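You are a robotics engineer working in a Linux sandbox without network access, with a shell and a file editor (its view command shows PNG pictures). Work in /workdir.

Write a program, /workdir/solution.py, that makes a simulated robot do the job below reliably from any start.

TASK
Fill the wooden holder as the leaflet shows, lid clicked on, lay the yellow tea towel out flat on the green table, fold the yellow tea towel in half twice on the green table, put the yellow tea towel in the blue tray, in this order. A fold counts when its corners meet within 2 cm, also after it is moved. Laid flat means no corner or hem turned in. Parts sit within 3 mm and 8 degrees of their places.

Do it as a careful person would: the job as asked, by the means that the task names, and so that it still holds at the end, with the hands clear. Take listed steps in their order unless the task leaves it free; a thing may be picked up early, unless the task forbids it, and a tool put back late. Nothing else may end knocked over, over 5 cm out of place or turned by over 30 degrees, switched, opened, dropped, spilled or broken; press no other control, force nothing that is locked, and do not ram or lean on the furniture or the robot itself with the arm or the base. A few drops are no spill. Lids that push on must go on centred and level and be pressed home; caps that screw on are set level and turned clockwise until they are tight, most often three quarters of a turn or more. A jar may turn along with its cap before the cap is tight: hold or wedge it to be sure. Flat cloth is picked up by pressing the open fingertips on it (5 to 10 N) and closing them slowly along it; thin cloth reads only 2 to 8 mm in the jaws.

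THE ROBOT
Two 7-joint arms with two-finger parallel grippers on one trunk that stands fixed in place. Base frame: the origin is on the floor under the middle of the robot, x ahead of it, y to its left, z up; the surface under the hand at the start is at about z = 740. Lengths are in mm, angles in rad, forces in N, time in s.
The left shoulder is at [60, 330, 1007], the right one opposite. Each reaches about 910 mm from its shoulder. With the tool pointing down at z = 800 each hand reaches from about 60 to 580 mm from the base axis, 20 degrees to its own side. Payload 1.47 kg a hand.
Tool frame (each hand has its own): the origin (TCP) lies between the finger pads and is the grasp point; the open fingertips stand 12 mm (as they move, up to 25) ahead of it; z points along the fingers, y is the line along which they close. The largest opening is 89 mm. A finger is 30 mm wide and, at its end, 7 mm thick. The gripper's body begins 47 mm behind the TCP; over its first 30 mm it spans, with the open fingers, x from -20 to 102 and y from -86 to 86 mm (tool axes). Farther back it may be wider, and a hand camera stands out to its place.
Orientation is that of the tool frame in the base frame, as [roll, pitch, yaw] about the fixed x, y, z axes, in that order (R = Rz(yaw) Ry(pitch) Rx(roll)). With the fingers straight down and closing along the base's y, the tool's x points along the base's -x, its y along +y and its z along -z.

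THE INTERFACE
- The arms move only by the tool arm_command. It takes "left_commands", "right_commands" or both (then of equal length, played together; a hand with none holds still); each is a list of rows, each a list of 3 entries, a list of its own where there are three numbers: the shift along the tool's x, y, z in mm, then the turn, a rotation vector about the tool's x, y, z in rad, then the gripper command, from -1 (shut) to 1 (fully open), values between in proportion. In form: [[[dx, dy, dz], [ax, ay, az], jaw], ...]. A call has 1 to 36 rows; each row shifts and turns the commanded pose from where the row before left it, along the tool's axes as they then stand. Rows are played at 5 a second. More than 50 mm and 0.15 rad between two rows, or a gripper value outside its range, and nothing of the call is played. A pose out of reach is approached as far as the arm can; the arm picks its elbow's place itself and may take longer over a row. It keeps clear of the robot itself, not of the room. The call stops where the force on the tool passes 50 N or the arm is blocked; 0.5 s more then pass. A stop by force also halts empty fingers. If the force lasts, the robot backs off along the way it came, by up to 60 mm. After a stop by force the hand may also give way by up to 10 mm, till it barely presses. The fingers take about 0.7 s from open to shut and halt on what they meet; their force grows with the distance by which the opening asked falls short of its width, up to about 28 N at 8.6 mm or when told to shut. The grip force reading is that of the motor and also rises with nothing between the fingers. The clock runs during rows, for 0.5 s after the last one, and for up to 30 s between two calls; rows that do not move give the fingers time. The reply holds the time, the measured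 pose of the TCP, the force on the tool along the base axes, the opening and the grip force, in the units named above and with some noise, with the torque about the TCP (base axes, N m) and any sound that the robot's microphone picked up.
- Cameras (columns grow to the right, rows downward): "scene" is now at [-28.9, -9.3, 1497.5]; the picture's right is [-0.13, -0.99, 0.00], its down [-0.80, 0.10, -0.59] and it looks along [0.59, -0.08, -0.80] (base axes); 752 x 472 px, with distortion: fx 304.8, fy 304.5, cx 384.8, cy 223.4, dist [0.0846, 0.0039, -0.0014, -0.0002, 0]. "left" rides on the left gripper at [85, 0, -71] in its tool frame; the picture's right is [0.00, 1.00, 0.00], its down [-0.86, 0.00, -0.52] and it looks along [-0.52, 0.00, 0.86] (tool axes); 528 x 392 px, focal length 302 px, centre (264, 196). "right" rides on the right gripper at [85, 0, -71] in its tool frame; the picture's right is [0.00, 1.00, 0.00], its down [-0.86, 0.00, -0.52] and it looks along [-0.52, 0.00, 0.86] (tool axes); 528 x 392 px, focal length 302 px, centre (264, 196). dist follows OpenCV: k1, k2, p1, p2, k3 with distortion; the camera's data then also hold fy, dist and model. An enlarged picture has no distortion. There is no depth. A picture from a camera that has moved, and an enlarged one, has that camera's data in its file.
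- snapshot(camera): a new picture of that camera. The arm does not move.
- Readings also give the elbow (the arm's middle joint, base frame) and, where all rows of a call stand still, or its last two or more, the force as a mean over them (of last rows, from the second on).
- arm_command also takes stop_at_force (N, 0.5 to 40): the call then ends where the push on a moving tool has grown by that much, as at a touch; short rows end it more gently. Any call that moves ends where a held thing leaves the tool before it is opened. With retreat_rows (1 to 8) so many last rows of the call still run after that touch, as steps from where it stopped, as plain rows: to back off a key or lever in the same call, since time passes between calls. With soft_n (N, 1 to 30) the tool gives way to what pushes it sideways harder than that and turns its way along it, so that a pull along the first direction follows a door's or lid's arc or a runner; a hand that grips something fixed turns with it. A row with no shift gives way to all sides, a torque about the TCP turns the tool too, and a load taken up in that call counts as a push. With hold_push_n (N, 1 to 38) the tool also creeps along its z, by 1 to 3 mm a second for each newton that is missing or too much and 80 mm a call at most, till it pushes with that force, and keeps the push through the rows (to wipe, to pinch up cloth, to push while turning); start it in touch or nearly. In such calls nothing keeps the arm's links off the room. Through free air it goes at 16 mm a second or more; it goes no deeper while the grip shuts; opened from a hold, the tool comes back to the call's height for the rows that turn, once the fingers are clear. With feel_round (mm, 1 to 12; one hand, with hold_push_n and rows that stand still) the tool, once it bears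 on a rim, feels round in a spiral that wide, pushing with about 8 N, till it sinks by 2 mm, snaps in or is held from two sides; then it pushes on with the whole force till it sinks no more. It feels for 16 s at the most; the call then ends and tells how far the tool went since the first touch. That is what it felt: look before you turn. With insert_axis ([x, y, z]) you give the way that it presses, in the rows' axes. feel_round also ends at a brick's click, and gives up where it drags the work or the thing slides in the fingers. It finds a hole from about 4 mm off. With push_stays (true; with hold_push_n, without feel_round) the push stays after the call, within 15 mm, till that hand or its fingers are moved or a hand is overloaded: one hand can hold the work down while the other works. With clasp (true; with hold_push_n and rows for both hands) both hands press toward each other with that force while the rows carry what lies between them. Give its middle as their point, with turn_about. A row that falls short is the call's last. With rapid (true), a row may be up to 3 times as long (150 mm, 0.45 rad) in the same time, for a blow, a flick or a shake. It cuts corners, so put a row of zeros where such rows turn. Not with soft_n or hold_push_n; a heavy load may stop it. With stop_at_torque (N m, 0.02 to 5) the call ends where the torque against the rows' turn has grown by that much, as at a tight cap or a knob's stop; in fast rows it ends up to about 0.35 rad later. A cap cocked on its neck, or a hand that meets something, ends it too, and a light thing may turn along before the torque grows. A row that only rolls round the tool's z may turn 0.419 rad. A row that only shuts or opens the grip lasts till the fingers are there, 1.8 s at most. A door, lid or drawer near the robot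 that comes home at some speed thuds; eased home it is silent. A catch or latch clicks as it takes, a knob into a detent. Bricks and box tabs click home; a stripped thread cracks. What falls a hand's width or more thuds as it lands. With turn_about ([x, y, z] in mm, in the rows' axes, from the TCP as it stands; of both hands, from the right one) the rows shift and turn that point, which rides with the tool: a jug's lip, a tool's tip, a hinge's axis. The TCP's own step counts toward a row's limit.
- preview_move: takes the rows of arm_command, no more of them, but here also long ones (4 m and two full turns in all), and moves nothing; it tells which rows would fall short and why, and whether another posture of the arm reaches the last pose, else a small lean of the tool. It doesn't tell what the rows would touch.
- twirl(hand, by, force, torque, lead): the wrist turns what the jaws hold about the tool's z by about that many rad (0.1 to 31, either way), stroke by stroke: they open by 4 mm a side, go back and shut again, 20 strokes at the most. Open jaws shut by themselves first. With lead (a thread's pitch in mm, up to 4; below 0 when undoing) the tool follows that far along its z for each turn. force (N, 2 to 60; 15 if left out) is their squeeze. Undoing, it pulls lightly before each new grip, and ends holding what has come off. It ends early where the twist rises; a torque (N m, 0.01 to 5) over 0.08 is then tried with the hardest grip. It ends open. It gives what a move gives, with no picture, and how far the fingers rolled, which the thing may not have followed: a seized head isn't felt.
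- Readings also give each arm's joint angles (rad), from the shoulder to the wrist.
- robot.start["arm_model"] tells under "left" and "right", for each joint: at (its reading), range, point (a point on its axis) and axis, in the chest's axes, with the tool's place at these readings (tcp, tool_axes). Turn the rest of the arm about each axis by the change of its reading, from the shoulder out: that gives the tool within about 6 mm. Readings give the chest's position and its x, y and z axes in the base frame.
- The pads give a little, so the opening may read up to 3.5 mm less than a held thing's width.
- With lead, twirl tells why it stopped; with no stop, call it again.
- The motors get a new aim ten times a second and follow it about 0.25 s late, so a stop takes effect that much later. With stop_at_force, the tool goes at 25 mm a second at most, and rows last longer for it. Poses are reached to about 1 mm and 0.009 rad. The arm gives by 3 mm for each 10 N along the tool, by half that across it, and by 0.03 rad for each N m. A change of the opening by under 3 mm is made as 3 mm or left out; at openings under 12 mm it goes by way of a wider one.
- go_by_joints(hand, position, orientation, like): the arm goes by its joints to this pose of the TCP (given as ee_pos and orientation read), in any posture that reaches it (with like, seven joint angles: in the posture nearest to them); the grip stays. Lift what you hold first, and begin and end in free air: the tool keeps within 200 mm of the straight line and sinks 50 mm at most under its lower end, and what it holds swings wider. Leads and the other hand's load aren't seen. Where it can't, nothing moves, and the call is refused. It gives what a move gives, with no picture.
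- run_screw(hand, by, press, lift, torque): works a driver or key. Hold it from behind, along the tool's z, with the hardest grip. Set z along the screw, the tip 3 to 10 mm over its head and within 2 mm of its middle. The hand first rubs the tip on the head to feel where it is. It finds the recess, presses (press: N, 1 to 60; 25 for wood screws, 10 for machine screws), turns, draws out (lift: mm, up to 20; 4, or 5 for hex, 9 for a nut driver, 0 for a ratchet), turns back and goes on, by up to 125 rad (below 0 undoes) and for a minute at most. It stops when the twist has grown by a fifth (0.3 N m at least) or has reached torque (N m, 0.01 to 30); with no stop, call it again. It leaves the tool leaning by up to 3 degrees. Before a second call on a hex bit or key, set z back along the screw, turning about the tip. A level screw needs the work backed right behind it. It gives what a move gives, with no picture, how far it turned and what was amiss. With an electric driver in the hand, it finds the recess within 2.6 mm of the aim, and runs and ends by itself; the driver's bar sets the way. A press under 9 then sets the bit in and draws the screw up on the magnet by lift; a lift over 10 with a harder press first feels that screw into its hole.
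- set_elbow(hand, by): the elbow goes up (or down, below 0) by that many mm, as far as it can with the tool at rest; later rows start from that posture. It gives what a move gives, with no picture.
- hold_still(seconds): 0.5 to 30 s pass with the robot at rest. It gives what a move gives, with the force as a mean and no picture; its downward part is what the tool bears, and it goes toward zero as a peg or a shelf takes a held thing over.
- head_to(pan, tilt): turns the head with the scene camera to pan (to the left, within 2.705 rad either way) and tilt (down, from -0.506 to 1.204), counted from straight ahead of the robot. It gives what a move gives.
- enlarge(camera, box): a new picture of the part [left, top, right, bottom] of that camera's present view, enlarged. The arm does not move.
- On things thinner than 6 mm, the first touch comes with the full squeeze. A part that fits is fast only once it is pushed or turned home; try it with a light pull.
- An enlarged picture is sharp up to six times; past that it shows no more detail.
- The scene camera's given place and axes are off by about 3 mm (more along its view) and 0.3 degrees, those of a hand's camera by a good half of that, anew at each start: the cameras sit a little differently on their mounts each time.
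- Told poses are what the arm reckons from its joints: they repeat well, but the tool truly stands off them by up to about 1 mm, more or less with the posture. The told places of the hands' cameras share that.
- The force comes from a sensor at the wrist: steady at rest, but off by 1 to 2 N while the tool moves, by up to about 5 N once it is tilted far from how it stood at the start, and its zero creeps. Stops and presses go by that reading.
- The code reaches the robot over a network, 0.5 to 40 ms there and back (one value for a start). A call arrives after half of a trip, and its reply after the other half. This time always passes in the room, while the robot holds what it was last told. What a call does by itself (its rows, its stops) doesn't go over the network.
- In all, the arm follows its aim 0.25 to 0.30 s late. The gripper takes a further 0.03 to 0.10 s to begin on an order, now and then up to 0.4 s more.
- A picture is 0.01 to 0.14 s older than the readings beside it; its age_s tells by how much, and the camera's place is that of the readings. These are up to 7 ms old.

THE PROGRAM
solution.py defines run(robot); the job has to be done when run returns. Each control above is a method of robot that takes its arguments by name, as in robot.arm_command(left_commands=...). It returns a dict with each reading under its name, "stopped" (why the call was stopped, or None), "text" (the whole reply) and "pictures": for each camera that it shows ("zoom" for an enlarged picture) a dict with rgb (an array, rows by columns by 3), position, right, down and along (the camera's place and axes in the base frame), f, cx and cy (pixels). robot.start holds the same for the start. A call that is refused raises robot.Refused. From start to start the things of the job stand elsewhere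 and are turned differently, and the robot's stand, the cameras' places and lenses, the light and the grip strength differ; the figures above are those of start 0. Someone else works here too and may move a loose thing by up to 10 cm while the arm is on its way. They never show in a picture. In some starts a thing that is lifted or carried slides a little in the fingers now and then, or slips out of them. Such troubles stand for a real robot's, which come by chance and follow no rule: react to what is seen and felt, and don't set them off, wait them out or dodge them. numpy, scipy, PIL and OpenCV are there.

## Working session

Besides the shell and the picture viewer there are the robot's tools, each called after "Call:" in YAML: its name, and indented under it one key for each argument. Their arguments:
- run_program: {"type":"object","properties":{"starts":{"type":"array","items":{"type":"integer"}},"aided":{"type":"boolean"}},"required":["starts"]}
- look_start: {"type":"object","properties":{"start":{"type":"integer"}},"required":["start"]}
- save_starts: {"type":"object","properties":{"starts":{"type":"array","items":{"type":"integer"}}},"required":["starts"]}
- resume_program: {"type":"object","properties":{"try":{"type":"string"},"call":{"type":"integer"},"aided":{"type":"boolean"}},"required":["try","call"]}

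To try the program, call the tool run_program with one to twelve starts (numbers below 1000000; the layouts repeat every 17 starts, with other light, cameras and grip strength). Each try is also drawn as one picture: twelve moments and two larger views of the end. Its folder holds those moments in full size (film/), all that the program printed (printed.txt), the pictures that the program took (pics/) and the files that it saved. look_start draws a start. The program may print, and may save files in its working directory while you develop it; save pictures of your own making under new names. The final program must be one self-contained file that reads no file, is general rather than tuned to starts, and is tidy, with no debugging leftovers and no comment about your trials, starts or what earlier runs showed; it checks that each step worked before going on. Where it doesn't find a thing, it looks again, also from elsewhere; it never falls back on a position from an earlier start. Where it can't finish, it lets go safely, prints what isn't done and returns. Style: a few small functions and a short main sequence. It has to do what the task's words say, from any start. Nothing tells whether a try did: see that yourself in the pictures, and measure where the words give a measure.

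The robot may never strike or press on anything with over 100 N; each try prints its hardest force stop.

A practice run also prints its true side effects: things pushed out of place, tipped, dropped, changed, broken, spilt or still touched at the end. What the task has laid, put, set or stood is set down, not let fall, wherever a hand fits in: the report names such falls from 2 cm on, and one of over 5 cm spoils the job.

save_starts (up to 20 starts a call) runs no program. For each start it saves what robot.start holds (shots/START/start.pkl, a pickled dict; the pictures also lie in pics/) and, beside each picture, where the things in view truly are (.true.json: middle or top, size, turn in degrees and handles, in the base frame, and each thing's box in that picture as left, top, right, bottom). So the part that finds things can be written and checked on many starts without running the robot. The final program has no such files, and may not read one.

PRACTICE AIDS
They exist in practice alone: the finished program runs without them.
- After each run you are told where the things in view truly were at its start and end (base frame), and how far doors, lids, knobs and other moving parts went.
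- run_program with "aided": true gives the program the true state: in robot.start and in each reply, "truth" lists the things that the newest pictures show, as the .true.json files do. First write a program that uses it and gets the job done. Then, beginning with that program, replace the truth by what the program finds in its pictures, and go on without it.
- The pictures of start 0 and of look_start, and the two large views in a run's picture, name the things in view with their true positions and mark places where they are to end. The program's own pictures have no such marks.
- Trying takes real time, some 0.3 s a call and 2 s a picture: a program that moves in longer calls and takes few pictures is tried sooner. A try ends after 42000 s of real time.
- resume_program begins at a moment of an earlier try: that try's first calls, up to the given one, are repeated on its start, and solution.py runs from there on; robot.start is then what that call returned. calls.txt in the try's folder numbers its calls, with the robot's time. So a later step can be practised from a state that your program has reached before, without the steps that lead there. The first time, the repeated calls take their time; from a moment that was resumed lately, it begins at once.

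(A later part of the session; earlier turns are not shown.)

```bash
cd /workdir; cat dev/fit.py dev/parts.py
```

```text
# ---------------------------------------------------------------- fitting shapes to pictures

def circle(radius, count=40):
    return radius * heading(np.arange(count) * 2 * np.pi / count).T


def box(length, width):
    return np.array([[1, 1], [-1, 1], [-1, -1], [1, -1]]) * [length / 2, width / 2]


def prism(outline, low, high):
    return np.vstack([at_height(outline, low), at_height(outline, high)])


def along_sides(corners, spacing):
    """Points along a closed polygon, and the direction of the side at each."""
    points, ways = [], []
    for a, b in zip(corners, np.roll(corners, -1, axis=0)):
        count = max(1, int(np.linalg.norm(b - a) / spacing))
        points += [a + (b - a) * (k + 0.5) / count for k in range(count)]
        ways += [unit(b - a)] * count
    return np.array(points), np.array(ways)


def covered(view, points, solids, margin):
    """Which points lie, in the picture, within margin pixels of one of the convex solids."""
    hulls = [cv2.convexHull(view.pixels(solid).astype(np.float32)) for solid in solids]
    return np.array([any(cv2.pointPolygonTest(hull, (float(u), float(v)), True) > -margin for hull in hulls)
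                     for u, v in view.pixels(points)], bool)


def silhouette(view, p, solids):
    """Points and directions along the outline of convex solids at pose p, in their own frame."""
    points, ways = [], []
    for k, solid in enumerate(solids):
        order = cv2.convexHull(view.pixels(placed(p, solid)).astype(np.float32), clockwise=True, returnPoints=False)
        on, way = along_sides(solid[order[:, 0]], 1.5)
        free = ~covered(view, placed(p, on), [placed(p, other) for other in solids[:k] + solids[k + 1:]], 3)
        points.append(on[free])
        ways.append(way[free])
    return np.vstack(points), np.vstack(ways)


def sample(image, pixels):
    """The image at the pixels; NaN outside of it."""
    pixels = np.asarray(pixels, np.float32)
    flat = pixels.reshape(-1, pixels.shape[-2], 2)
    values = cv2.remap(np.float32(image), flat[..., 0], flat[..., 1], cv2.INTER_LINEAR, borderValue=(np.nan,) * 4)
    return values.reshape(pixels.shape[:-1] + image.shape[2:])


def find_edges(view, image, points, ways, reach):
    """Near each point, the pixel where the image drops most from the left of the way to its right."""
    pixels = view.pixels(points)
    tangent = view.pixels(points + ways * 0.1) - pixels
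    normal = tangent[:, ::-1] * [-1, 1] / (np.linalg.norm(tangent, axis=1, keepdims=True) + 1e-9)
    span = reach * view.focal[0] / np.linalg.norm(points.mean(0) - view.eye) + 1.5
    offsets = np.arange(-span - 1, span + 1.01, 0.25)
    profile = sample(image, pixels[:, None] + offsets[:, None] * normal[:, None])
    drop = np.nan_to_num(profile[:, :-8] - profile[:, 8:])
    best = (drop * (1 - 0.4 * (offsets[4:-4] / span) ** 2)).argmax(1)
    around = np.clip(best[:, None] + np.arange(-6, 7), 0, drop.shape[1] - 1)
    peak = np.take_along_axis(drop, around, 1)
    weight = np.maximum(peak - 0.6 * peak[:, 6:7], 0) + 1e-9
    shift = (weight * offsets[4:-4][around]).sum(1) / weight.sum(1)
    return pixels + shift[:, None] * normal, normal, peak[:, 6], np.isfinite(profile).all(1)


def fit_pose(view, edges, guess, leeway, blinds=(), reaches=(5, 3, 1.5, 0.8)):
    """Shifts a model till its edges lie on the picture's; gives its pose and the share of edges that agree.

    edges(p) lists (image, points, directions); leeway is how far each of the six numbers may be off.
    """
    p, free = guess.copy(), np.array(leeway) > 0
    scale = view.focal[0] / np.linalg.norm(guess[:3] - view.eye)
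    for reach in reaches:
        found = []
        for image, points, ways in edges(p):
            pixels, normals, strength, inside = find_edges(view, image, placed(p, points), ways @ frame(p).T, reach)
            seen = inside & ~covered(view, placed(p, points), blinds, 0)
            found.append(np.column_stack([points, pixels, normals, strength])[seen])
        found = np.vstack(found)
        clear = found[found[:, 7] > 4]
        if len(clear) < 12:
            return guess, 0.0

        def misses(values):
            p[free] = values
            return ((view.pixels(placed(p, clear[:, :3])) - clear[:, 3:5]) * clear[:, 5:7]).sum(1) / scale

        def cost(values):
            soft = misses(values) / (0.2 * reach)
            soft = np.sign(soft) * np.sqrt(np.log1p(soft ** 2))
            return np.concatenate([soft, (values - guess[free]) / np.array(leeway)[free]])

        off = misses(least_squares(cost, p[free], x_scale=np.array(leeway)[free], max_nfev=15).x)
    return p, (abs(off) < 0.2 + 0.4 / scale).sum() / len(found)


def channel(view, weights):
    return cv2.GaussianBlur(view.rgb.astype(np.float32) @ np.float32(weights), (0, 0), 0.8)


# ---------------------------------------------------------------- maps of the table

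TABLE_TINT = np.float32([-0.32, -0.21])
TABLE_THICKNESS = 35.0


def tints(view):
    """Each pixel's red and blue against its green, on a log scale, with the camera's colour cast taken out."""
    logs = np.log(cv2.GaussianBlur(view.rgb.astype(np.float32), (0, 0), 0.7) + 6)
    tint = logs[..., [0, 2]] - logs[..., [1]]
    table = (abs(tint - TABLE_TINT) < 0.16).all(-1)
    if table.mean() > 0.05:
        tint += TABLE_TINT - np.median(tint[table], axis=0)
    return tint[..., 0], tint[..., 1]


def colours(view):
    """Masks of the picture by kind of colour."""
    red, blue = tints(view)
    return {"green": (red < -0.14) & (blue < 0.05), "red": red > 0.55, "blue": (red < -0.15) & (blue > 0.15),
            "warm": (red > 0) & (red < 0.5) & (blue < -0.22), "reddish": red > 0.05,
            "pink": (red > 0.17) & (blue > -0.25), "pale": (red > -0.14) & (red < 0.2) & (blue > -0.25),
            "yellow": (red > -0.05) & (red < 0.45) & (blue + red < -0.33)}


class Map:
    """A grid over the table: rows run along x, columns along y."""

    def __init__(self, low, high, cell):
        self.low, self.cell = np.array(low, float), cell
        self.shape = tuple(np.ceil((np.array(high) - self.low) / cell).astype(int))
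        self.xy = self.low + cell * np.indices(self.shape).transpose(1, 2, 0)

    def layer(self, view, image, z):
        """The image laid onto the level z; 0 where the picture does not reach."""
        return np.nan_to_num(sample(image, view.pixels(at_height(self.xy, z))))

    def value(self, layer, points):
        cells = (np.asarray(points) - self.low) / self.cell
        return ndimage.map_coordinates(np.float32(layer), np.moveaxis(cells, -1, 0), order=1, mode="nearest")

    def filled(self, outline):
        cells = (cv2.convexHull(np.float32(outline))[:, 0] - self.low) / self.cell
        return cv2.fillConvexPoly(np.zeros(self.shape, np.uint8), np.int32(cells[:, ::-1].round()), 1) > 0

    def mean_in(self, layer, inside, radius):
        """At each cell, the mean of the layer over the offsets for which inside(offsets) holds."""
        n = int(radius / self.cell) + 1
        kernel = np.float32(inside(self.cell * (np.indices((2 * n + 1,) * 2).transpose(1, 2, 0) - n)))
        return cv2.filter2D(layer, -1, kernel / kernel.sum(), borderType=cv2.BORDER_CONSTANT)

    def ring_mean(self, layer, inner, outer):
        return self.mean_in(layer, lambda d: (np.hypot(*d.T).T >= inner) & (np.hypot(*d.T).T <= outer), outer)

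    def peaks(self, score, least, apart):
        """Places of the local maxima, best first."""
        places, score = [], score.copy()
        while score.max() > least:
            places.append(self.xy[np.unravel_index(score.argmax(), self.shape)])
            score[np.linalg.norm(self.xy - places[-1], axis=-1) < apart] = least
        return places


def largest_patch(mask):
    labels, count = ndimage.label(mask)
    return labels == 1 + np.bincount(labels.ravel(), minlength=2)[1:].argmax() if count else mask


def find_table(view):
    """The lowest and the highest corner of the green table top."""
    grid = Map((150, -950), (1350, 850), 3)
    green = largest_patch(ndimage.binary_opening(grid.layer(view, colours(view)["green"], TABLE) > 0.5, iterations=3))
    top = grid.xy[green]
    if len(top) < 20000:
        return None
    fronts = grid.xy[green.argmax(0), 0, 0][green.any(0)]
    near = top[top[:, 0] < np.median(fronts) + 250]
    apron = TABLE_THICKNESS * (np.median(fronts) - view.eye[0]) / (view.eye[2] - TABLE + TABLE_THICKNESS)
    return (np.array([np.percentile(fronts, 30) + apron, np.percentile(near[:, 1], 0.3)]),
            np.array([np.percentile(top[:, 0], 99.5), np.percentile(near[:, 1], 99.7)]))


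# ---------------------------------------------------------------- the holder and its parts

@dataclass(frozen=True, eq=False)
class Part:
    name: str
    kind: str
    width: float    # where it is gripped
    height: float
    tips: float     # how far above its underside the fingertips hold it
    seat: tuple     # its underside's place in the holder's frame
    depth: float    # how far it sinks into or over its seat
    foot: np.ndarray = None
    sides: int = 0  # turns that look alike; 0 if it is round


HOLDER = (241.4, 101.2, 18.0)
RINGS = [Part(name + " ring", "ring", 58 - 9 * k, 16, 9 if k else 5, (-78, 0, 18 + 10 * k), 10)
         for k, name in enumerate(["large", "medium", "small", "tiny"])]
STAMPS = [Part(name + " stamp", "stamp", 14, 50, 27, seat, 8, foot, sides) for name, seat, foot, sides in [
    ("round", (-18, -25, 10), circle(12), 0), ("square", (-18, 25, 10), box(22, 22), 4),
    ("triangular", (34, -27, 10), turned(circle(17, 3), np.pi / 2), 3), ("oblong", (34, 25, 10), box(32, 16), 2)]]
POT = Part("dye pot", "pot", 40, 30, 14, (87, 0, 10), 8, circle(20))
CONE = np.vstack([prism(circle(27), 18, 28), at_height(circle(14), 58)]) + RINGS[0].seat * np.array([1, 1, 0])
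LID = Part("lid", "lid", 40, 13, 3, (87, 0, 34), 6)


def solids_of(part):
    if part.kind == "stamp":
        return [prism(part.foot, 0, 12.6), np.vstack([prism(circle(7), 12.6, 48), at_height(circle(5), 50)])]
    if part.kind == "pot":
        return [prism(circle(20), 0, 23.3), prism(circle(16), 23.3, 30)]
    return [np.vstack([prism(circle(part.width / 2), 0, part.height - 1),
                       at_height(circle(part.width / 2 - (part.kind == "lid")), part.height)])]


def rim(outline, z):
    return along_sides(at_height(outline, z), 2)


def part_edges(view, part):
    """The edges that fit_pose lays on a picture of this part."""
    if part.kind == "ring":
        bright, radius = channel(view, [0, 0, 1]), part.width / 2
        return lambda p: [(bright, *rim(circle(radius), 16)), (bright, *rim(circle(radius - 1.6)[::-1], 16))]
    if part.kind == "pot":
        red, bright = channel(view, [1, -1, 0]), channel(view, [0, 0, 1])
        return lambda p: [(red, *rim(circle(13.5), 30)), (bright, *silhouette(view, p, solids_of(part)))]
    tint = channel(view, [0, -1, 1] if part.kind == "lid" else [1, -1.6, 0])
    return lambda p: [(tint, *silhouette(view, p, solids_of(part)))]


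def holder_edges(view, filled):
    """The board's outline and the rims of the holes that are still empty."""
    tint, bright, holes = 80 * tints(view)[0], channel(view, [1, 0, 0]), []
    for part in STAMPS + [POT]:
        if part not in filled:
            points, ways = rim(part.foot[::-1] + part.seat[:2], HOLDER[2])
            holes.append((bright, points + np.cross([0, 0, 1], ways), ways))

    def edges(p):
        points, ways = silhouette(view, p, [prism(box(*HOLDER[:2]), 2, HOLDER[2])])
        straight = (abs(points[:, :2]) < np.array(HOLDER[:2]) / 2 - 10).any(1)
        straight &= ~covered(view, placed(p, points), [placed(p, CONE)], 3)
        return [(tint, points[straight], ways[straight])] + holes

    return edges


def spot_parts(view, grid, part):
    """Places on the table where the picture suggests a part of this kind, best first."""
    colour = colours(view)
    if part.kind == "stamp":
        stem = np.mean([grid.layer(view, colour["red"], TABLE + z) for z in range(3, 50, 5)], axis=0)
        above = grid.layer(view, colour["red"], TABLE + 50)
        return grid.peaks(grid.ring_mean(stem, 0, 6) - 0.3 * grid.ring_mean(above, 9, 12), 0.68, 20)
    z, radius = TABLE + part.height, part.width / 2
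    if part.kind == "ring":
        bright = grid.layer(view, view.rgb.min(2), z)
        ridge = np.clip(ndimage.white_tophat(bright, 5) / 20, 0, 1)
        score = grid.ring_mean(ridge, radius - 2, radius + 0.3) - grid.ring_mean(ridge, radius - 7, radius - 4)
        return grid.peaks(score * grid.ring_mean(grid.layer(view, colour["green"], z), 0, radius - 4), 0.3, 20)
    if part.kind == "pot":
        red, pale = grid.layer(view, colour["pink"], z), grid.layer(view, colour["pale"], z)
        return grid.peaks(grid.ring_mean(red, 0, 12) * grid.ring_mean(pale, 14.5, 17), 0.4, 20)
    blue, green = grid.layer(view, colour["blue"], z), grid.layer(view, colour["green"], z)
    return grid.peaks(grid.ring_mean(blue, 0, 18) * grid.ring_mean(green, 26, 32), 0.35, 30)


def fit_loose(view, part, xy):
    """Pose of the part if it stands near xy, and how well the picture agrees."""
    guess = pose(xy, TABLE, 0)
    if part.kind == "stamp":
        tint, red = channel(view, [1, -1.6, 0]), colours(view)["reddish"]
        knob = [np.vstack([prism(circle(7), 30, 48), at_height(circle(5), 50)])]
        guess = fit_pose(view, lambda p: [(tint, *silhouette(view, p, knob))], guess, [3, 3, 0, 0, 0, 0])[0]

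        def overlap(p):
            mask = np.zeros(red.shape, np.uint8)
            cv2.fillConvexPoly(mask, cv2.convexHull(np.int32(view.pixels(placed(p, solids_of(part)[0])))), 1)
            return red[mask > 0].sum()

        turns = np.arange(0, 2 * np.pi / part.sides, 0.1) if part.sides else [0]
        guess = max((pose(guess, TABLE, turn) for turn in turns), key=overlap)
    return fit_pose(view, part_edges(view, part), guess, [3, 3, 1.5, 0.2 * bool(part.sides), 0, 0])


def stencil(view, part, p):
    """The pixels where the part shows its colour at this pose."""
    shape = np.zeros(view.rgb.shape[:2], np.uint8)
    if part.kind == "ring":
        top = at_height(circle(part.width / 2 - 0.8), part.height)
        return cv2.polylines(shape, [np.int32(view.pixels(placed(p, top)).round())], True, 1, 2)
    for solid in solids_of(part):
        cv2.fillConvexPoly(shape, cv2.convexHull(np.int32(view.pixels(placed(p, solid)).round())), 1)
    return shape


def fit_fallen(view, part, xy, reach, others):
    """Pose of a part that may lean or lie on something within reach of xy, and how well the picture agrees."""
    colour, spread = colours(view), np.ones((9, 9), np.uint8)
    sign = np.float32({"ring": np.clip(ndimage.white_tophat(view.rgb.min(2), 5) / 20, 0, 1), "stamp": colour["red"],
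                       "lid": colour["blue"], "pot": colour["pale"] | colour["pink"]}[part.kind])
    for other, p in others:
        sign[cv2.dilate(stencil(view, other, p), spread[:5, :5]) > 0] = 0
    cells = np.indices(sign.shape)[::-1].transpose(1, 2, 0)
    near = np.linalg.norm(view.on_plane(cells, TABLE + 20) - xy, axis=-1) < reach
    guesses = []
    for tilt, way, z in product([0, 0.2, 0.4, 0.6, 0.9, 1.5], np.arange(0, 6.2, np.pi / 6), [0, 18, 40]):
        if tilt or not way:
            p = pose(xy, 0, way, tilt * heading(way))
            p[2] = TABLE + z - placed(p, np.vstack(solids_of(part)))[:, 2].min()
            shape = cv2.getRectSubPix(stencil(view, part, p), (161, 161), view.pixels(p[:3]).round().tolist())
            band = cv2.dilate(shape, spread) - shape
            score = cv2.filter2D(sign, -1, shape / (shape.sum() + 1) - band / (band.sum() + 1)) * near
            p[:2] = view.on_plane(np.unravel_index(score.argmax(), score.shape)[::-1], p[2])
            guesses.append((score.max(), p))
    edges, leeway = part_edges(view, part), [5, 5, 8, 0.5 * bool(part.sides), 0.2, 0.2]
    best = sorted(guesses, key=lambda guess: -guess[0])[:8]
    return max((fit_pose(view, edges, p, leeway, (), (3, 2, 1.5, 0.8)) for _, p in best), key=lambda fit: fit[1])


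def spot_holder(view, grid, filled):
    """The holder's pose from a picture that shows all of it, or None."""
    colour = colours(view)
    green = grid.layer(view, colour["green"], TABLE + 14)
    wood = grid.layer(view, (colour["warm"] | colour["red"]) & ~colour["yellow"], TABLE + 14)
    turns = np.radians(np.arange(0, 180, 5))

    def beyond(offsets, turn):
        return (abs(turned(offsets, -turn)) - np.array(HOLDER[:2]) / 2).max(-1)

    scores = np.array([grid.mean_in(wood - green, lambda d: beyond(d, turn) < 0, 135)
                       + grid.mean_in(green - wood, lambda d: abs(beyond(d, turn) - 10) < 6, 155) for turn in turns])
    for xy in grid.peaks(scores.max(0), 0.7, 60)[:3]:
        turn = turns[np.argmax([grid.value(score, [xy])[0] for score in scores])]
        guess = fit_pose(view, holder_edges(view, STAMPS + [POT]), pose(xy, TABLE, turn), [5, 5, 0, 0.1, 0, 0],
                         reaches=(12, 8, 5))[0]
        fits = [fit_pose(view, holder_edges(view, filled), guess + [0, 0, 0, flip, 0, 0], [5, 5, 3, 0.1, 0, 0])
                for flip in (0, np.pi)]
        p, share = max(fits, key=lambda fit: fit[1])
        if share > 0.5 and abs(p[2] - TABLE) < 20:
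            return p
    return None
```

```bash
cd /workdir; cat dev/holder.py dev/dbg.py
```

```text
# ---------------------------------------------------------------- filling the holder

HAND = "left"
CLEAR = TABLE + 78  # a carried part's underside passes over everything at this height
PECKS = [np.vstack([[0, 0], circle(radius, count)]) - [0.9, 0]  # rounds of tries around a seat, in the hand's axes
         for radius, count in [(1, 4), (1.6, 7), (2.6, 11)]]


def finger_blinds(rig):
    """Solids that hold the two fingers."""
    hand, gap = rig.pose(HAND), rig.width(HAND)
    finger = prism(box(37, 22), -finger_reach(gap) - 2, 40)
    return [placed(hand, finger + [0, side * (gap / 2 + 9), 0]) for side in (-1, 1)]


def grasp_pose(part, at, turn, pitch):
    """The hand's pose when it holds the part whose underside is at `at`."""
    tips = placed(at, [0, 0, part.tips + 15 * np.sin(pitch) * (part.tips < 10)])
    return tips_at(pose(at, 0, turn, pitch * heading(turn)), tips, part.width)


def room_around(view, part, at, table):
    """A map of how far the table is free around a part."""
    grid = Map(at[:2] - 90, at[:2] + 90, 1.5)
    taken = grid.layer(view, ~colours(view)["green"], TABLE + 15) > 0.5
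    taken &= ((grid.xy > table[0] + 15) & (grid.xy < table[1] - 15)).all(-1)
    for solid in solids_of(part):
        own = view.on_plane(view.pixels(placed(at, solid)), TABLE + 15)
        taken &= ~ndimage.binary_dilation(grid.filled(own), iterations=3)
    taken[0, 0] = True
    return grid, ndimage.distance_transform_edt(~taken) * grid.cell


class Filling:
    """Puts the parts into the holder, with the left hand."""

    def __init__(self, rig, table):
        self.rig, self.table = rig, table
        self.filled, self.spots, self.holder = [], {}, None
        self.levels = []  # the table's height as the hand's camera has seen it

    def levelled(self, p):
        return pose(p, np.median(self.levels), p[3])

    def overviews(self):
        """Views of the parts' side of the table: the head's first, then the hand's from several places."""
        rig, (low, high) = self.rig, self.table
        rig.park(HAND)
        area = np.array([[low[0], high[1]], [low[0], high[1] - 700], [low[0] + 480, high[1] - 350]])
        yield rig.close_view("scene", rig.view("scene"), at_height(area, TABLE))
        for ahead, across in [(120, 170), (330, 170), (330, 430), (120, 430), (120, 700)]:
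            yield rig.look(HAND, (min(low[0] + ahead, 650), high[1] - across), 260)

    def seat(self, part):
        return pose(placed(self.holder, part.seat), self.holder[2] + part.seat[2], self.holder[3])

    def seated_solids(self):
        return [placed(self.seat(part), solid * [1.1, 1.1, 1]) for part in self.filled for solid in solids_of(part)]

    def is_loose(self, xy):
        inside = (abs(turned(xy - self.holder[:2], -self.holder[3])) < np.array(HOLDER[:2]) / 2).all()
        return not inside and (xy > self.table[0] - 25).all() and (xy < self.table[1] + 25).all()

    def survey(self, view):
        """Notes where the view shows the parts that are still to go in."""
        grid = Map(self.table[0] + [-25, 350], self.table[1] + [-100, 25], 1.25)
        for part in RINGS + [STAMPS[0], POT, LID]:
            if part.kind == "stamp" or part not in self.filled:
                self.spots[self.key(part)] = [xy for xy in spot_parts(view, grid, part) if self.is_loose(xy)][:6]

    @staticmethod
    def key(part):
        return part.kind if part.kind == "stamp" else part.name

    def find_holder(self):
        """Fixes the holder's pose with the hand's camera, starting where it was seen last."""
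        rig, views, guess = self.rig, self.overviews(), self.holder
        while True:
            if guess is not None:
                rig.rise(HAND, TABLE + 160)
                rig.move({HAND: upright(HAND, guess, TABLE + 210)}, step=30, rest=1)
                view = rig.view(HAND)
                found = spot_holder(view, Map(guess[:2] - 260, guess[:2] + 260, 4), self.filled)
                note("holder", guess, found)
                if found is not None:
                    break
            view = next(views, None)
            if view is None:
                raise Trouble("the holder is nowhere to be seen")
            guess = spot_holder(view, Map(*self.table, 4), self.filled)
            if guess is not None and self.holder is None:
                self.holder = guess
                self.survey(view)
        if self.levels:
            found[3] = self.holder[3] + wrap(found[3] - self.holder[3], np.pi)
        elif np.linalg.norm(self.holder[:2] - found[:2]) < 15:
            rig.scene_error = self.holder[:3] - at_height(found[:2], TABLE)
        self.levels.append(found[2])
        self.holder = self.levelled(found)
        return view

    def inspect(self, xy, parts):
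        """Looks at a place from above; gives (part, pose, view) if one of the parts stands there or near."""
        for _ in range(2):
            view = self.rig.look(HAND, xy, 130)
            near = [spot for spot in spot_parts(view, Map(xy - 140, xy + 140, 1.25), parts[0]) if self.is_loose(spot)]
            if not near:
                note("nothing at", xy, parts[0].name)
                return None
            last, xy = xy, min(near, key=lambda spot: np.linalg.norm(spot - xy))
            if np.linalg.norm(xy - last) < 30:
                break
        close = self.rig.close_view(HAND, view, prism(box(75, 75) + xy, TABLE, TABLE + 50))
        p, share, part = max(((*fit_loose(close, part, xy), part) for part in parts), key=lambda fit: fit[1])
        note("inspect", part.name, p[:4], share)
        if share < (0.75 if part.kind == "stamp" else 0.55):
            return None
        self.levels.append(p[2])
        return part, self.levelled(p), view

    def find(self, parts):
        views = self.overviews()
        while True:
            spots = self.spots.get(self.key(parts[0]), [])
            while spots:
                if found := self.inspect(spots.pop(0), parts):
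                    return found
            view = next(views, None)
            if view is None:
                raise Trouble(f"the {parts[0].name} is nowhere to be seen")
            self.survey(view)

    def choose_grasp(self, part, at, view):
        """The hand's pose on the part: with room for the fingers, and in reach here and over the seat."""
        grid, room = room_around(view, part, at, self.table)
        fingers = np.array([[x, side * (part.width / 2 + y)] for x in range(-16, 17, 4) for y in (5, 12, 19)
                            for side in (-1, 1)])
        choices = []
        for twist in np.arange(-2.0, 2.01, 0.1):
            turn = bearing(HAND, at) + twist
            for pitch in np.arange(0, 0.4, 0.04):
                grasp = grasp_pose(part, raised(at, TABLE - np.median(self.levels)), turn, pitch)
                over = carried(grasp, at, self.goal(part, at, grasp))
                if in_reach(HAND, raised(grasp, 70)) and in_reach(HAND, raised(over, 70)):
                    free = min(grid.value(room, turned(fingers, turn) + at[:2]).min(), 10)
                    choices.append((abs(twist) + abs(over[3] - bearing(HAND, over)) + 12 * pitch - free, grasp))
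                    break
        if not choices:
            raise Trouble(f"the {part.name} is out of reach")
        return min(choices, key=lambda choice: choice[0])[1]

    def goal(self, part, held, hand):
        """The pose on its seat that the held part gets to with the wrist least turned."""
        seat = self.seat(part)
        turn = held[3] + bearing(HAND, seat) - hand[3]
        if part.sides:
            turn += wrap(seat[3] - turn, 2 * np.pi / part.sides)
        elif part.kind != "ring":  # the fingers pass between the stamps' stems
            turn += wrap(seat[3] - bearing(HAND, seat), np.pi / 2)
        return pose(seat, seat[2], turn)

    def holds(self, part):
        return abs(self.rig.width(HAND) - part.width + 1.5) < 4

    def grip(self, part):
        """Shuts the fingers on the part; tells whether they hold it."""
        rig, here = self.rig, self.rig.pose(HAND)
        rig.move({HAND: here}, gap=part.width + 4, rest=1)
        rig.move({HAND: here}, gap=part.width - 10, rest=2)
        if self.holds(part):
            return True
        note("EMPTY", rig.width(HAND))
        self.let_go(part)
        return False

    def let_go(self, part):
        self.rig.move({HAND: self.rig.pose(HAND)}, gap=part.width + 10, rest=2)

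    def pick(self, part, at, view):
        """Grips the part; gives its pose between the fingers, or None."""
        rig, grasp = self.rig, self.choose_grasp(part, at, view)
        above = raised(grasp, part.height - part.tips + 12)
        rig.move({HAND: [raised(grasp, 70), above]}, gap=part.width + 18, step=30, rest=2)
        view = rig.view(HAND)
        seen, share = fit_pose(view, part_edges(view, part), at, [3, 3, 0, 0.1 * bool(part.sides), 0, 0],
                               finger_blinds(rig))
        note("pregrasp", (seen - at)[:4], share, grasp[3:])
        if share < 0.15 or np.linalg.norm(seen[:2] - at[:2]) > (12 if share > 0.7 else 5):
            keep("pregrasp", view, at=at, part=part.name, blinds=finger_blinds(rig))
            return None
        grasp[:2] += seen[:2] - at[:2]
        if rig.move({HAND: grasp}, step=5, stop_at_force=6) or not self.grip(part):
            note("BUMP")
            return None
        across = heading(grasp[3] + np.pi / 2)
        seen[:2] -= (seen[:2] - rig.pose(HAND)[:2]) @ across * across
        return seen

    def carry(self, held, to, **options):
        """Moves the held part to a pose; gives the pose that it has then."""
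        hand = self.rig.pose(HAND)
        self.rig.move({HAND: carried(hand, held, to)}, **options)
        return carried(held, hand, self.rig.pose(HAND))

    def compare(self, part, held):
        """Fits the held part and the holder in one picture; gives the part's pose and whether the holder is there."""
        rig = self.rig
        view, blinds = rig.view(HAND), finger_blinds(rig)
        close = rig.close_view(HAND, view, placed(held, prism(circle(max(part.width, 36) / 2 + 6), 0, part.height)))
        edges, spin = part_edges(close, part), 0.1 * bool(part.sides)
        seen, share = fit_pose(close, edges, held, [2, 2, 0, spin, 0.03, 0.03], blinds)
        slid, better = fit_pose(close, edges, held, [4, 4, 4, 3 * spin, 0.1, 0.1], blinds, (8, 5, 3, 1.5, 0.8))
        note("   free fit", np.r_[(slid - held)[:3] @ frame(rig.pose(HAND)), np.degrees((slid - held)[3:])], better)
        if better > share + 0.2:
            seen, share = slid, better
        blinds += [placed(seen, solid * [1.15, 1.15, 1]) for solid in solids_of(part)] + self.seated_solids()
        holder, agree = fit_pose(view, holder_edges(view, self.filled), self.levelled(self.holder),
                                 [5, 5, 0, 0.1, 0, 0], blinds, (9, 5, 3, 1.5, 0.8))
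        note("compare part", np.r_[(seen - held)[:3] @ frame(rig.pose(HAND)), np.degrees((seen - held)[3:])], round(share, 2),
             "holder", np.r_[(holder - self.holder)[:3], np.degrees((holder - self.holder)[3])], round(agree, 2))
        keep("compare", view, close=vars(close), held=held, seen=seen, holder=holder, guess=self.holder, blinds=blinds,
             part=part.name, hand=rig.pose(HAND), width=rig.width(HAND), filled=[p.name for p in self.filled])
        if agree > 0.45:
            self.holder = holder
        return seen if share > 0.3 else held, agree > 0.45

    def align(self, part, held):
        """Brings the held part over its seat; gives its pose, or None if it has left the fingers."""
        rig = self.rig
        held = self.carry(held, raised(held, CLEAR - held[2]), step=20)
        for _ in range(6):
            if self.holds(part):
                goal = self.goal(part, held, rig.pose(HAND))
                held = self.carry(held, raised(goal, CLEAR - goal[2]), step=20, rest=2)
            if not self.holds(part):
                return None
            held, there = self.compare(part, held)
            if not there:
                hand = rig.pose(HAND)
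                self.find_holder()
                held = carried(held, hand, rig.pose(HAND))
            elif np.linalg.norm((held - self.goal(part, held, rig.pose(HAND)))[[0, 1, 3]] * [1, 1, 60]) < 6:
                return held
        raise Trouble("the holder does not keep its place")

    def insert(self, part, held):
        """Lowers the part into its seat and lets go of it there; tells whether that worked."""
        for pecks in PECKS:
            held = self.align(part, held)
            if held is None:
                return False
            goal = self.goal(part, held, self.rig.pose(HAND))
            held = self.carry(held, raised(goal, held[2] - goal[2]))
            held = self.carry(held, raised(goal, part.depth + 4), step=12, rest=1)
            for offset in turned(pecks, self.rig.pose(HAND)[3]):
                aim = goal + np.r_[offset, 0, 0, 0, 0]
                held = self.carry(held, raised(aim, part.depth + 3), rest=1)
                held = self.carry(held, raised(aim, -3), step=1.5, stop_at_force=4)
                note("down", offset, (held - goal)[:3], self.rig.force(HAND), self.rig.width(HAND), (self.rig.state["stopped"] or "")[:60])
                if not self.holds(part):
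                    return False
                if held[2] - goal[2] < 3:
                    self.let_go(part)
                    return True
                held = self.carry(held, raised(held, goal[2] + part.depth + 3 - held[2]))
        return False

    def put_back(self, part, grasp):
        """Sets a part that is still in the fingers down where it was picked up."""
        if self.holds(part):
            rig, over = self.rig, raised(grasp, CLEAR - TABLE)
            rig.move({HAND: [raised(rig.pose(HAND), max(over[2] - rig.pose(HAND)[2], 0)), over, raised(grasp, 15)]}, step=20)
            rig.move({HAND: raised(grasp, -5)}, step=3, stop_at_force=4)
            self.let_go(part)

    def is_seated(self, part, view):
        """Whether a view from above the holder shows the part in its seat."""
        seat = self.seat(part)
        close = self.rig.close_view(HAND, view, placed(seat, prism(circle(40), 0, part.height)))
        p, share = fit_pose(close, part_edges(close, part), seat, [3, 3, 3, 0.1 * bool(part.sides), 0.1, 0.1])
        note("seated?", part.name, p - seat, share)
        return share > 0.4 and np.linalg.norm((p - seat)[:3]) < 3.5 and np.linalg.norm((p - seat)[3:]) < 0.13

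    def recover(self, part, home):
        """Sees where a part has fallen, and stands it on its old place if it leans; tells whether it is seated."""
        rig, xy = self.rig, self.rig.pose(HAND)[:2]
        note("SLIPPED", rig.width(HAND), xy, rig.state["stopped"])
        if np.linalg.norm(xy - self.seat(part)[:2]) < 60 and self.is_seated(part, self.find_holder()):
            return True
        for reach in (130, 30):
            view = rig.look(HAND, xy, 60 + reach + 60 * (reach < 50))
            at, share = fit_fallen(view, part, xy, reach, [(done, self.seat(done)) for done in self.filled])
            note("fallen", at, share, [t for n, t in TAP.truth.items() if part.name.split()[0] in n])
            keep("fallen", view, at=at, part=part.name, xy=xy, holder=self.holder, filled=[p.name for p in self.filled])
            xy = at[:2]
        tilt = np.linalg.norm(at[4:])
        if share > 0.4 and (tilt > 0.12 or not self.is_loose(xy)):
            turn = bearing(HAND, xy) + (wrap(angle_of(at[4:]) - bearing(HAND, xy), np.pi) if tilt > 0.12 else 0)
            grasp = grasp_pose(part, at, turn, np.clip(at[4:] @ heading(turn), -0.35, 0.8))
            rig.move({HAND: raised(grasp, 70)}, gap=part.width + 18, rest=1)
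            rig.move({HAND: grasp}, step=5, stop_at_force=6)
            if self.grip(part):
                held = self.carry(at, raised(at, max(CLEAR + 10 - at[2], 40)), step=20)
                level = pose(home, CLEAR, at[3])
                held = self.carry(self.carry(held, level, step=20), raised(level, TABLE + 25 - CLEAR), step=20)
                self.carry(held, raised(level, TABLE - 5 - CLEAR), step=3, stop_at_force=4)
                self.let_go(part)
                xy = home[:2]
        self.spots[self.key(part)].insert(0, xy)
        return False

    def click_lid(self):
        """Presses the lid home with the shut fingers."""
        rig = self.rig
        top = raised(self.seat(LID), LID.height)
        for _ in range(3):
            rig.rise(HAND, top[2] + 60)
            above = upright(HAND, top, top[2] + 45, bearing(HAND, top) + np.pi / 2)
            lowest = np.clip(np.linalg.norm(above[4:]) * 150, 0, 6) * unit(above[4:])  # a leaning tip bears on its edge
            above = tips_at(above, top[:3] + [*lowest, 12], 0)
            rig.move({HAND: above}, gap=0, rest=2)
            rig.sounds.clear()
            rig.move({HAND: raised(above, -20)}, step=1.5, stop_at_force=5)
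            note("touch", (rig.pose(HAND) - above)[:3])
            for _ in range(20):
                force = rig.force(HAND)
                if rig.sounds or np.linalg.norm(force) > 43:
                    break
                rig.move({HAND: rig.pose(HAND) + np.r_[0.15 * force[:2], -2.5, 0, 0, 0]}, step=1)
                note("pressed", (rig.pose(HAND) - above)[:3], rig.force(HAND), rig.sounds, rig.state["stopped"])
            rig.move({HAND: raised(rig.pose(HAND), 40)})
            if any("snap" in sound or "click" in sound for sound in rig.sounds):
                return
        raise Trouble("the lid did not click")

    def place(self, parts):
        """Puts one of these parts into the holder."""
        for _ in range(8):
            part, at, view = self.find(parts)
            held = self.pick(part, at, view)
            if held is None:
                self.spots[self.key(part)].insert(0, at[:2])
                continue
            grasp = self.rig.pose(HAND)
            try:
                seated = self.insert(part, held)
            finally:
                self.put_back(part, grasp)
            if seated or self.recover(part, at):
                self.filled.append(part)
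                return
        raise Trouble(f"the {part.name} is not in the holder")

    def fill(self):
        self.find_holder()
        for parts in [[ring] for ring in RINGS] + [STAMPS] * 4 + [[POT], [LID]]:
            self.place([part for part in parts if part not in self.filled])
        self.click_lid()
        view = self.find_holder()
        keep("filled", view, holder=self.holder)
        for part in STAMPS + [RINGS[-1], LID]:
            self.is_seated(part, view)

# ---- development helpers
import pickle, time, os
np.set_printoptions(precision=2, suppress=True, linewidth=200)
TAP = None; LOG = []
class Tap:
    """Wraps the robot: keeps the truth."""
    def __init__(s, robot):
        global TAP
        TAP = s
        s._r = robot; s.start = robot.start; s.Refused = robot.Refused; s.truth = {}; s.n = 0; s.last = None; s.t0 = time.time(); s.t = 0
        s._note(robot.start)
    def _note(s, r):
        for t in r.get('truth') or []: s.truth[t['name']] = t
        s.last = r; s.t = r.get('time', s.t)
        return r
    def __getattr__(s, name):
        def f(**kw):
            r = getattr(s._r, name)(**kw); s.n += 1
            if 'sound' in r.get('text', '') or 'heard' in r.get('text', ''): note('SOUND', [l for l in r['text'].split('\n') if 'sound' in l or 'heard' in l])
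            return s._note(r)
        return f
def note(*a):
    with open('notes.txt', 'a') as f:
        print(f'[{TAP.n} {TAP.t:.0f}s]', *[round(float(x), 2) if isinstance(x, (float, np.floating)) else x for x in a], file=f)
def keep(tag, v, **kw):
    with open('log.pkl', 'ab') as f:
        pickle.dump(dict(tag=tag, n=TAP.n, **(vars(v) if v is not None else {}), **kw), f)
def show(g, tag, h):
    r = g.state
    note(f"{tag} {h[0]} {np.round(g.pose(h)[:3],1).tolist()} {np.round(g.pose(h)[3:],2).tolist()} F={r[h+'_contact_force']} w={r[h+'_grip_width']} {'STOP '+r['stopped'][:70] if r['stopped'] else ''}")
def towel_state():
    t = TAP.truth.get('yellow tea towel')
    if not t: return ()
    C = np.array(t['own_corners'])
    return (C.astype(int).tolist(), 'open', t['lies_open'], 'top', t['top_z'], 'sides', np.linalg.norm(C - np.roll(C, -1, 0), axis=1).round(), 'diag', np.linalg.norm(C[:2] - C[2:], axis=1).round())
def towel_note(tag, view, cloth):
    note(tag.upper(), 'area', round(cloth.area / 1000), cloth.lengths().round(), [round(float(c.quality), 2) for c in cloth.corners[:5]], *towel_state())
    keep(tag, view, truth=TAP.truth.get('yellow tea towel'), low=cloth.grid.low, high=cloth.grid.xy[-1, -1])
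def hold_note(h):
    note('HOLD', 'hem' if h.poses else 'loose', 'same' if h.same_face else 'flip', ''.join(k[0] for k in h.cornered) or '-', h.worth,
         *[f"{k[0]}{s.quality:.1f} {s.xy.round().tolist()} {true_miss(s.xy)}" for k, s in h.spots.items()], *[p[3:] for p in (h.poses or {}).values()])
def towel_peek(rig, tag, *a, view=None):
    v = view or rig.view('scene')
    note('  ' + tag, *a, *towel_state())
    keep('peek ' + tag, v, truth=TAP.truth.get('yellow tea towel'))
def towel_close(rig, tag, xy, *a):
    v = rig.view('scene')
    note('  ' + tag, *a, *towel_state())
    keep('close ' + tag, rig.close_view('scene', v, prism(box(340, 340) + xy[:2], TABLE, TABLE + 120)), truth=TAP.truth.get('yellow tea towel'))
def true_miss(xy):
    t = TAP.truth.get('yellow tea towel')
    return 'miss %d' % np.linalg.norm(np.array(t['own_corners'])[:, :2] - xy, axis=1).min() if t else ''
def ridge_note(t, near, tag):
    got = [t.halves(h) for h in (near, OTHER[near])]
    T = TAP.truth.get('yellow tea towel'); d = None
    if T:
        t.rig.view('scene'); C = np.array(TAP.truth['yellow tea towel']['own_corners'], float)
        d = (C[:, :2] - t.tips(near)[:2]) @ heading(t.edge()[3] + np.pi / 2)
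    note('RIDGE', tag, 'seen', *got, 'true', None if d is None else d.round(), 'w', t.rig.width(near), t.rig.width(OTHER[near]))
```

```bash
cd /workdir; cat dev/m18.py; python3 dev/m18.py 034 | cut -c1-400 | head -60; grep -h "OBSERVE" runs/034_start68/notes.txt | cut -c1-260
```

```text
import sys,re,glob,collections
pre=sys.argv[1]
for run in sorted(glob.glob(f'/workdir/runs/{pre}*')):
    out=[]
    for l in open(run+'/notes.txt'):
        m=re.match(r'\[(\d+) (\d+)s\] +(\S+) ?(.*)',l)
        if not m: continue
        n,t,k,r=m.groups(); w=r.split()
        if k in('OBSERVE','FOLD1','FOLD2','TRAY'): out.append(f'| {n}{"" if k[0]=="O" else " "+k} a{w[1]}')
        elif k=='HOLD': out.append(('Z' if w[1]=='same' else 'B' if w[0]=='hem' else 'L')+w[2].strip('-'))
        elif k=='PINCHED' and w[4]!='ok': out.append('EMPTY')
        elif k=='stretched': out.append('%d/%d'%(float(w[0]),float(w[1])))
        elif k=='STAGE': out.append('STAGE'+w[0])
        elif k=='released': out.append('LAST')
        elif k=='PART1': out.append(f'holder {t}s')
        elif k in('LOST','NOT','stopped','TROUBLE','ASTRAY','SLIPPED'): out.append(k+(w[0] if k=='NOT' else '')+n)
    print(run[-7:],' '.join(out))
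start68 holder 278s | 234 a32 L 339/155 | 260 a60 Bl 177/260 | 280 a56 L 318/265 | 305 a91 Zl 222/445 | 331 a106 Zl 227/310 | 356 a107 Zlr 240/435 LAST | 385 a145 STAGE0 | 409 FOLD1 a73 STAGE1 | 441 FOLD2 a37 | 443 a37 Blr 166/275 | 463 a66 Zl 240/205 | 488 a65 Zl 172/325 | 513 a71 Zl 261/195 | 538 a72 Zl 169/325 | 563 a75 Zl 256/425 | 587 a135 TROUBLE587
start69 SLIPPED81 SLIPPED191 holder 295s | 253 a46 L NOTDOWN256 | 260 a46 L 261/230 | 283 a71 Br 188/425 | 303 a104 Br 197/455 | 323 a109 Br 226/420 | 343 a106 Zl 260/245 | 367 a86 Zl 139/465 | 392 a117 Zl 264/320 | 416 a115 Zlr 219/410 LAST | 445 a133 Zl 223/305 | 469 a104 Zlr 228/435 LAST | 498 a141 Zl EMPTY | 514 a139 Blr 253/415 | 532 a133 Zl 267/275 | 556 a122 TROUBLE556
start71 SLIPPED35 TROUBLE66
start72 holder 259s | 209 a37 L 329/190 | 233 a65 Br NOTDOWN239 | 245 a64 L LOST258 ASTRAY260 | 268 a27 L | 282 a24 L 341/160 | 307 a58 L 509/185 | 331 a72 L 304/255 | 354 a89 Bl 224/285 | 373 a99 Zl 189/465 | 398 a112 Zl 232/315 | 422 a104 Zl 193/455 | 447 a115 Zl 228/340 | 472 a111 Zlr 257/415 LAST | 501 a144 Zr 272/305 | 526 a112 TROUBLE526
start74 holder 255s | 218 a41 L ASTRAY230 stopped230 ASTRAY232 stopped232 226/180 | 243 a59 Bl NOTDOWN249 | 255 a59 Bl 189/255 | 275 a85 Zl 193/465 | 300 a122 Zl 264/285 | 324 a114 Zlr 242/430 LAST | 353 a138 Zl 258/265 | 377 a110 Zlr 217/410 LAST | 406 a136 Zl 260/260 | 431 a116 Zlr 221/405 LAST | 460 a137 Zl 261/290 | 484 a113 Zl 164/395 | 509 a84 Zr 199/435 | 535 a132 TROUBLE535
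start77 holder 249s | 208 a43 L 470/215 | 232 a85 L 210/215 | 257 a50 B EMPTY | 273 a52 L 344/175 | 298 a61 Zl EMPTY | 314 a61 L 345/230 | 339 a76 L 375/235 | 365 a62 B 180/410 | 385 a91 Zl 180/280 | 410 a70 B 219/385 | 430 a127 Blr 253/410 | 450 a136 Blr 257/420 | 471 a135 Blr 256/405 | 491 a137 Zl 194/400 | 516 a83 TROUBLE516
start78 SLIPPED70 holder 265s | 222 a44 L 449/245 | 247 a93 L 227/395 | 272 a109 Blr 226/430 | 292 a114 Zl 193/375 | 317 a85 Bl NOTDOWN323 ASTRAY324 | 329 a85 L 314/230 | 355 a94 Bl 263/280 | 375 a105 Z 193/420 | 395 a108 Blr 208/425 | 415 a109 B 182/435 | 435 a121 Blr 253/435 | 455 a135 Br 265/420 | 475 a133 Blr 257/430 | 494 a137 Blr 253/405 | 514 a137 Blr 257/430 | 534 a126 TROUBLE534
start80 SLIPPED17 TROUBLE70
start81 holder 242s | 218 a44 L EMPTY | 239 a52 L 433/250 | 262 a82 B 244/225 | 282 a56 L 375/100 | 305 a40 L 394/135 | 328 a52 L 350/275 | 351 a99 Bl 255/285 | 371 a110 B 256/250 | 391 a112 Zl 193/465 | 416 a105 Zl 258/265 | 441 a122 Zl EMPTY | 457 a124 Bl 224/385 | 475 a95 Zl 204/435 | 499 a129 Zl 260/260 | 524 a124 Zlr 241/430 LAST | 553 a145 TROUBLE553
start82 holder 252s | 209 a39 L 473/255 | 232 a92 Br 267/265 | 252 a81 Zr 246/450 | 277 a126 Br 241/405 | 296 a119 Zl 189/360 | 321 a81 Bl NOTDOWN327 | 333 a81 L 368/220 | 358 a103 Bl 261/295 | 378 a103 Zlr 218/465 LAST | 407 a122 Zl 260/300 | 432 a109 Zlr 232/415 LAST | 461 a136 Zl 261/280 | 486 a105 Zl 238/410 | 510 a135 Blr 256/420 | 529 a137 TROUBLE529
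start83 holder 247s | 214 a43 L EMPTY | 235 a53 L 368/150 | 261 a63 Br 171/430 | 281 a127 Bl 263/405 | 300 a133 Blr 261/405 | 320 a138 Zl 231/340 | 345 a105 Zlr 259/415 LAST | 374 a142 Zl 232/345 | 399 a111 Zl 267/425 | 423 a134 Blr 256/415 | 443 a136 Blr 259/410 | 463 a137 Blr 264/410 | 482 a138 Blr 260/415 | 502 a137 Zl 195/320 | 527 a96 Zlr 264/420 LAST | 556 a141 TROUBLE556
start84 holder 260s | 215 a36 L 238/160 | 239 a54 L 277/160 | 264 a66 Bl EMPTY | 280 a64 L 405/210 | 303 a81 Bl 151/460 | 322 a127 Zr 272/300 | 347 a111 Br 191/295 | 367 a102 Zr EMPTY | 383 a103 L 485/210 | 406 a80 L 326/210 | 431 a56 Z 190/430 | 450 a115 Zl 234/300 | 475 a111 Zlr 242/405 LAST | 504 a142 Blr 254/405 | 523 a134 TROUBLE523
[234 282s] OBSERVE area 32 [115. 215. 166. 208.] [0.21, 0.06, 0.06, 0.06, 0.06] [[556, -128, 741], [653, -205, 741], [801, -85, 741], [674, 2, 766]] open 0.2 top 818.0 sides [124. 191. 156. 177.] diag [249. 210.]
[260 348s] OBSERVE area 60 [320. 155. 401. 230.] [0.76, 0.72, 0.12, 0.1, 0.07] [[561, -201, 747], [533, -266, 741], [590, 181, 741], [431, 38, 741]] open 0.39 top 799.0 sides [ 71. 451. 214. 272.] diag [383. 321.]
[280 398s] OBSERVE area 56 [318. 176. 265. 249.] [0.31, 0.16, 0.14, 0.09, 0.07] [[449, -212, 752], [534, -152, 741], [466, 57, 760], [680, 25, 751]] open 0.39 top 784.0 sides [105. 221. 217. 331.] diag [270. 230.]
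[305 465s] OBSERVE area 91 [416. 196. 342. 290.] [0.79, 0.62, 0.09, 0.05, 0.03] [[708, -180, 754], [594, -249, 743], [498, 126, 741], [760, 162, 772]] open 0.6 top 780.0 sides [134. 387. 266. 346.] diag [371. 444.]
[331 535s] OBSERVE area 106 [234. 460. 278. 383.] [0.84, 0.16, 0.15, 0.08] [[447, -11, 745], [472, 167, 743], [819, 96, 744], [853, -166, 769]] open 0.73 top 771.0 sides [180. 354. 265. 435.] diag [387. 507.]
[356 596s] OBSERVE area 107 [385. 145. 413. 299.] [0.58, 0.45, 0.17, 0.13, 0.07] [[448, 100, 748], [739, 15, 741], [471, -220, 741], [344, -242, 688]] open 0.75 top 781.0 sides [303. 356. 139. 362.] diag [321. 474.]
[385 672s] OBSERVE area 145 [311. 451. 300. 452.] [0.7, 0.63, 0.37, 0.28, 0.03] [[862, 34, 741], [862, -270, 741], [411, -268, 741], [412, 45, 741]] open 0.98 top 750.0 sides [304. 451. 313. 450.] diag [543. 549.]
[443 774s] OBSERVE area 37 [225. 144. 225. 166.] [0.82, 0.78, 0.76, 0.58] [[415, -42, 742], [413, -41, 743], [416, -41, 746], [423, -41, 741]] open 0.25 top 767.0 sides [2. 4. 9. 8.] diag [ 4. 10.]
[463 822s] OBSERVE area 66 [224. 280. 225. 289.] [0.64, 0.63, 0.17, 0.07] [[441, 80, 744], [684, 23, 755], [699, 23, 759], [441, 77, 741]] open 0.46 top 759.0 sides [250.  16. 264.   4.] diag [265. 249.]
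[488 884s] OBSERVE area 65 [278. 218. 279. 221.] [0.69, 0.29, 0.14, 0.1] [[738, 18, 741], [663, -214, 746], [655, -226, 757], [747, 11, 742]] open 0.45 top 762.0 sides [244.  18. 255.  11.] diag [258. 240.]
[513 950s] OBSERVE area 71 [221. 306. 218. 298.] [0.43, 0.4, 0.32, 0.3] [[672, -191, 742], [392, -127, 750], [380, -123, 741], [681, -192, 741]] open 0.5 top 763.0 sides [287.  16. 309.   9.] diag [300. 296.]
[538 1008s] OBSERVE area 72 [315. 217. 307. 215.] [0.63, 0.59, 0.33, 0.28] [[445, -223, 741], [530, 74, 748], [533, 81, 741], [444, -219, 741]] open 0.5 top 754.0 sides [309.  10. 313.   4.] diag [316. 305.]
[563 1072s] OBSERVE area 75 [248. 283. 197. 304.] [0.74, 0.53, 0.29, 0.19, 0.18] [[442, 97, 741], [734, 10, 741], [524, -180, 741], [383, 40, 742]] open 0.52 top 772.0 sides [305. 283. 261.  82.] diag [289. 352.]
[587 1138s] OBSERVE area 135 [313. 432. 308. 414.] [0.72, 0.46, 0.4, 0.04] [[816, 100, 743], [818, -190, 741], [395, -160, 741], [438, 150, 749]] open 0.92 top 764.0 sides [290. 424. 313. 381.] diag [495. 510.]
```

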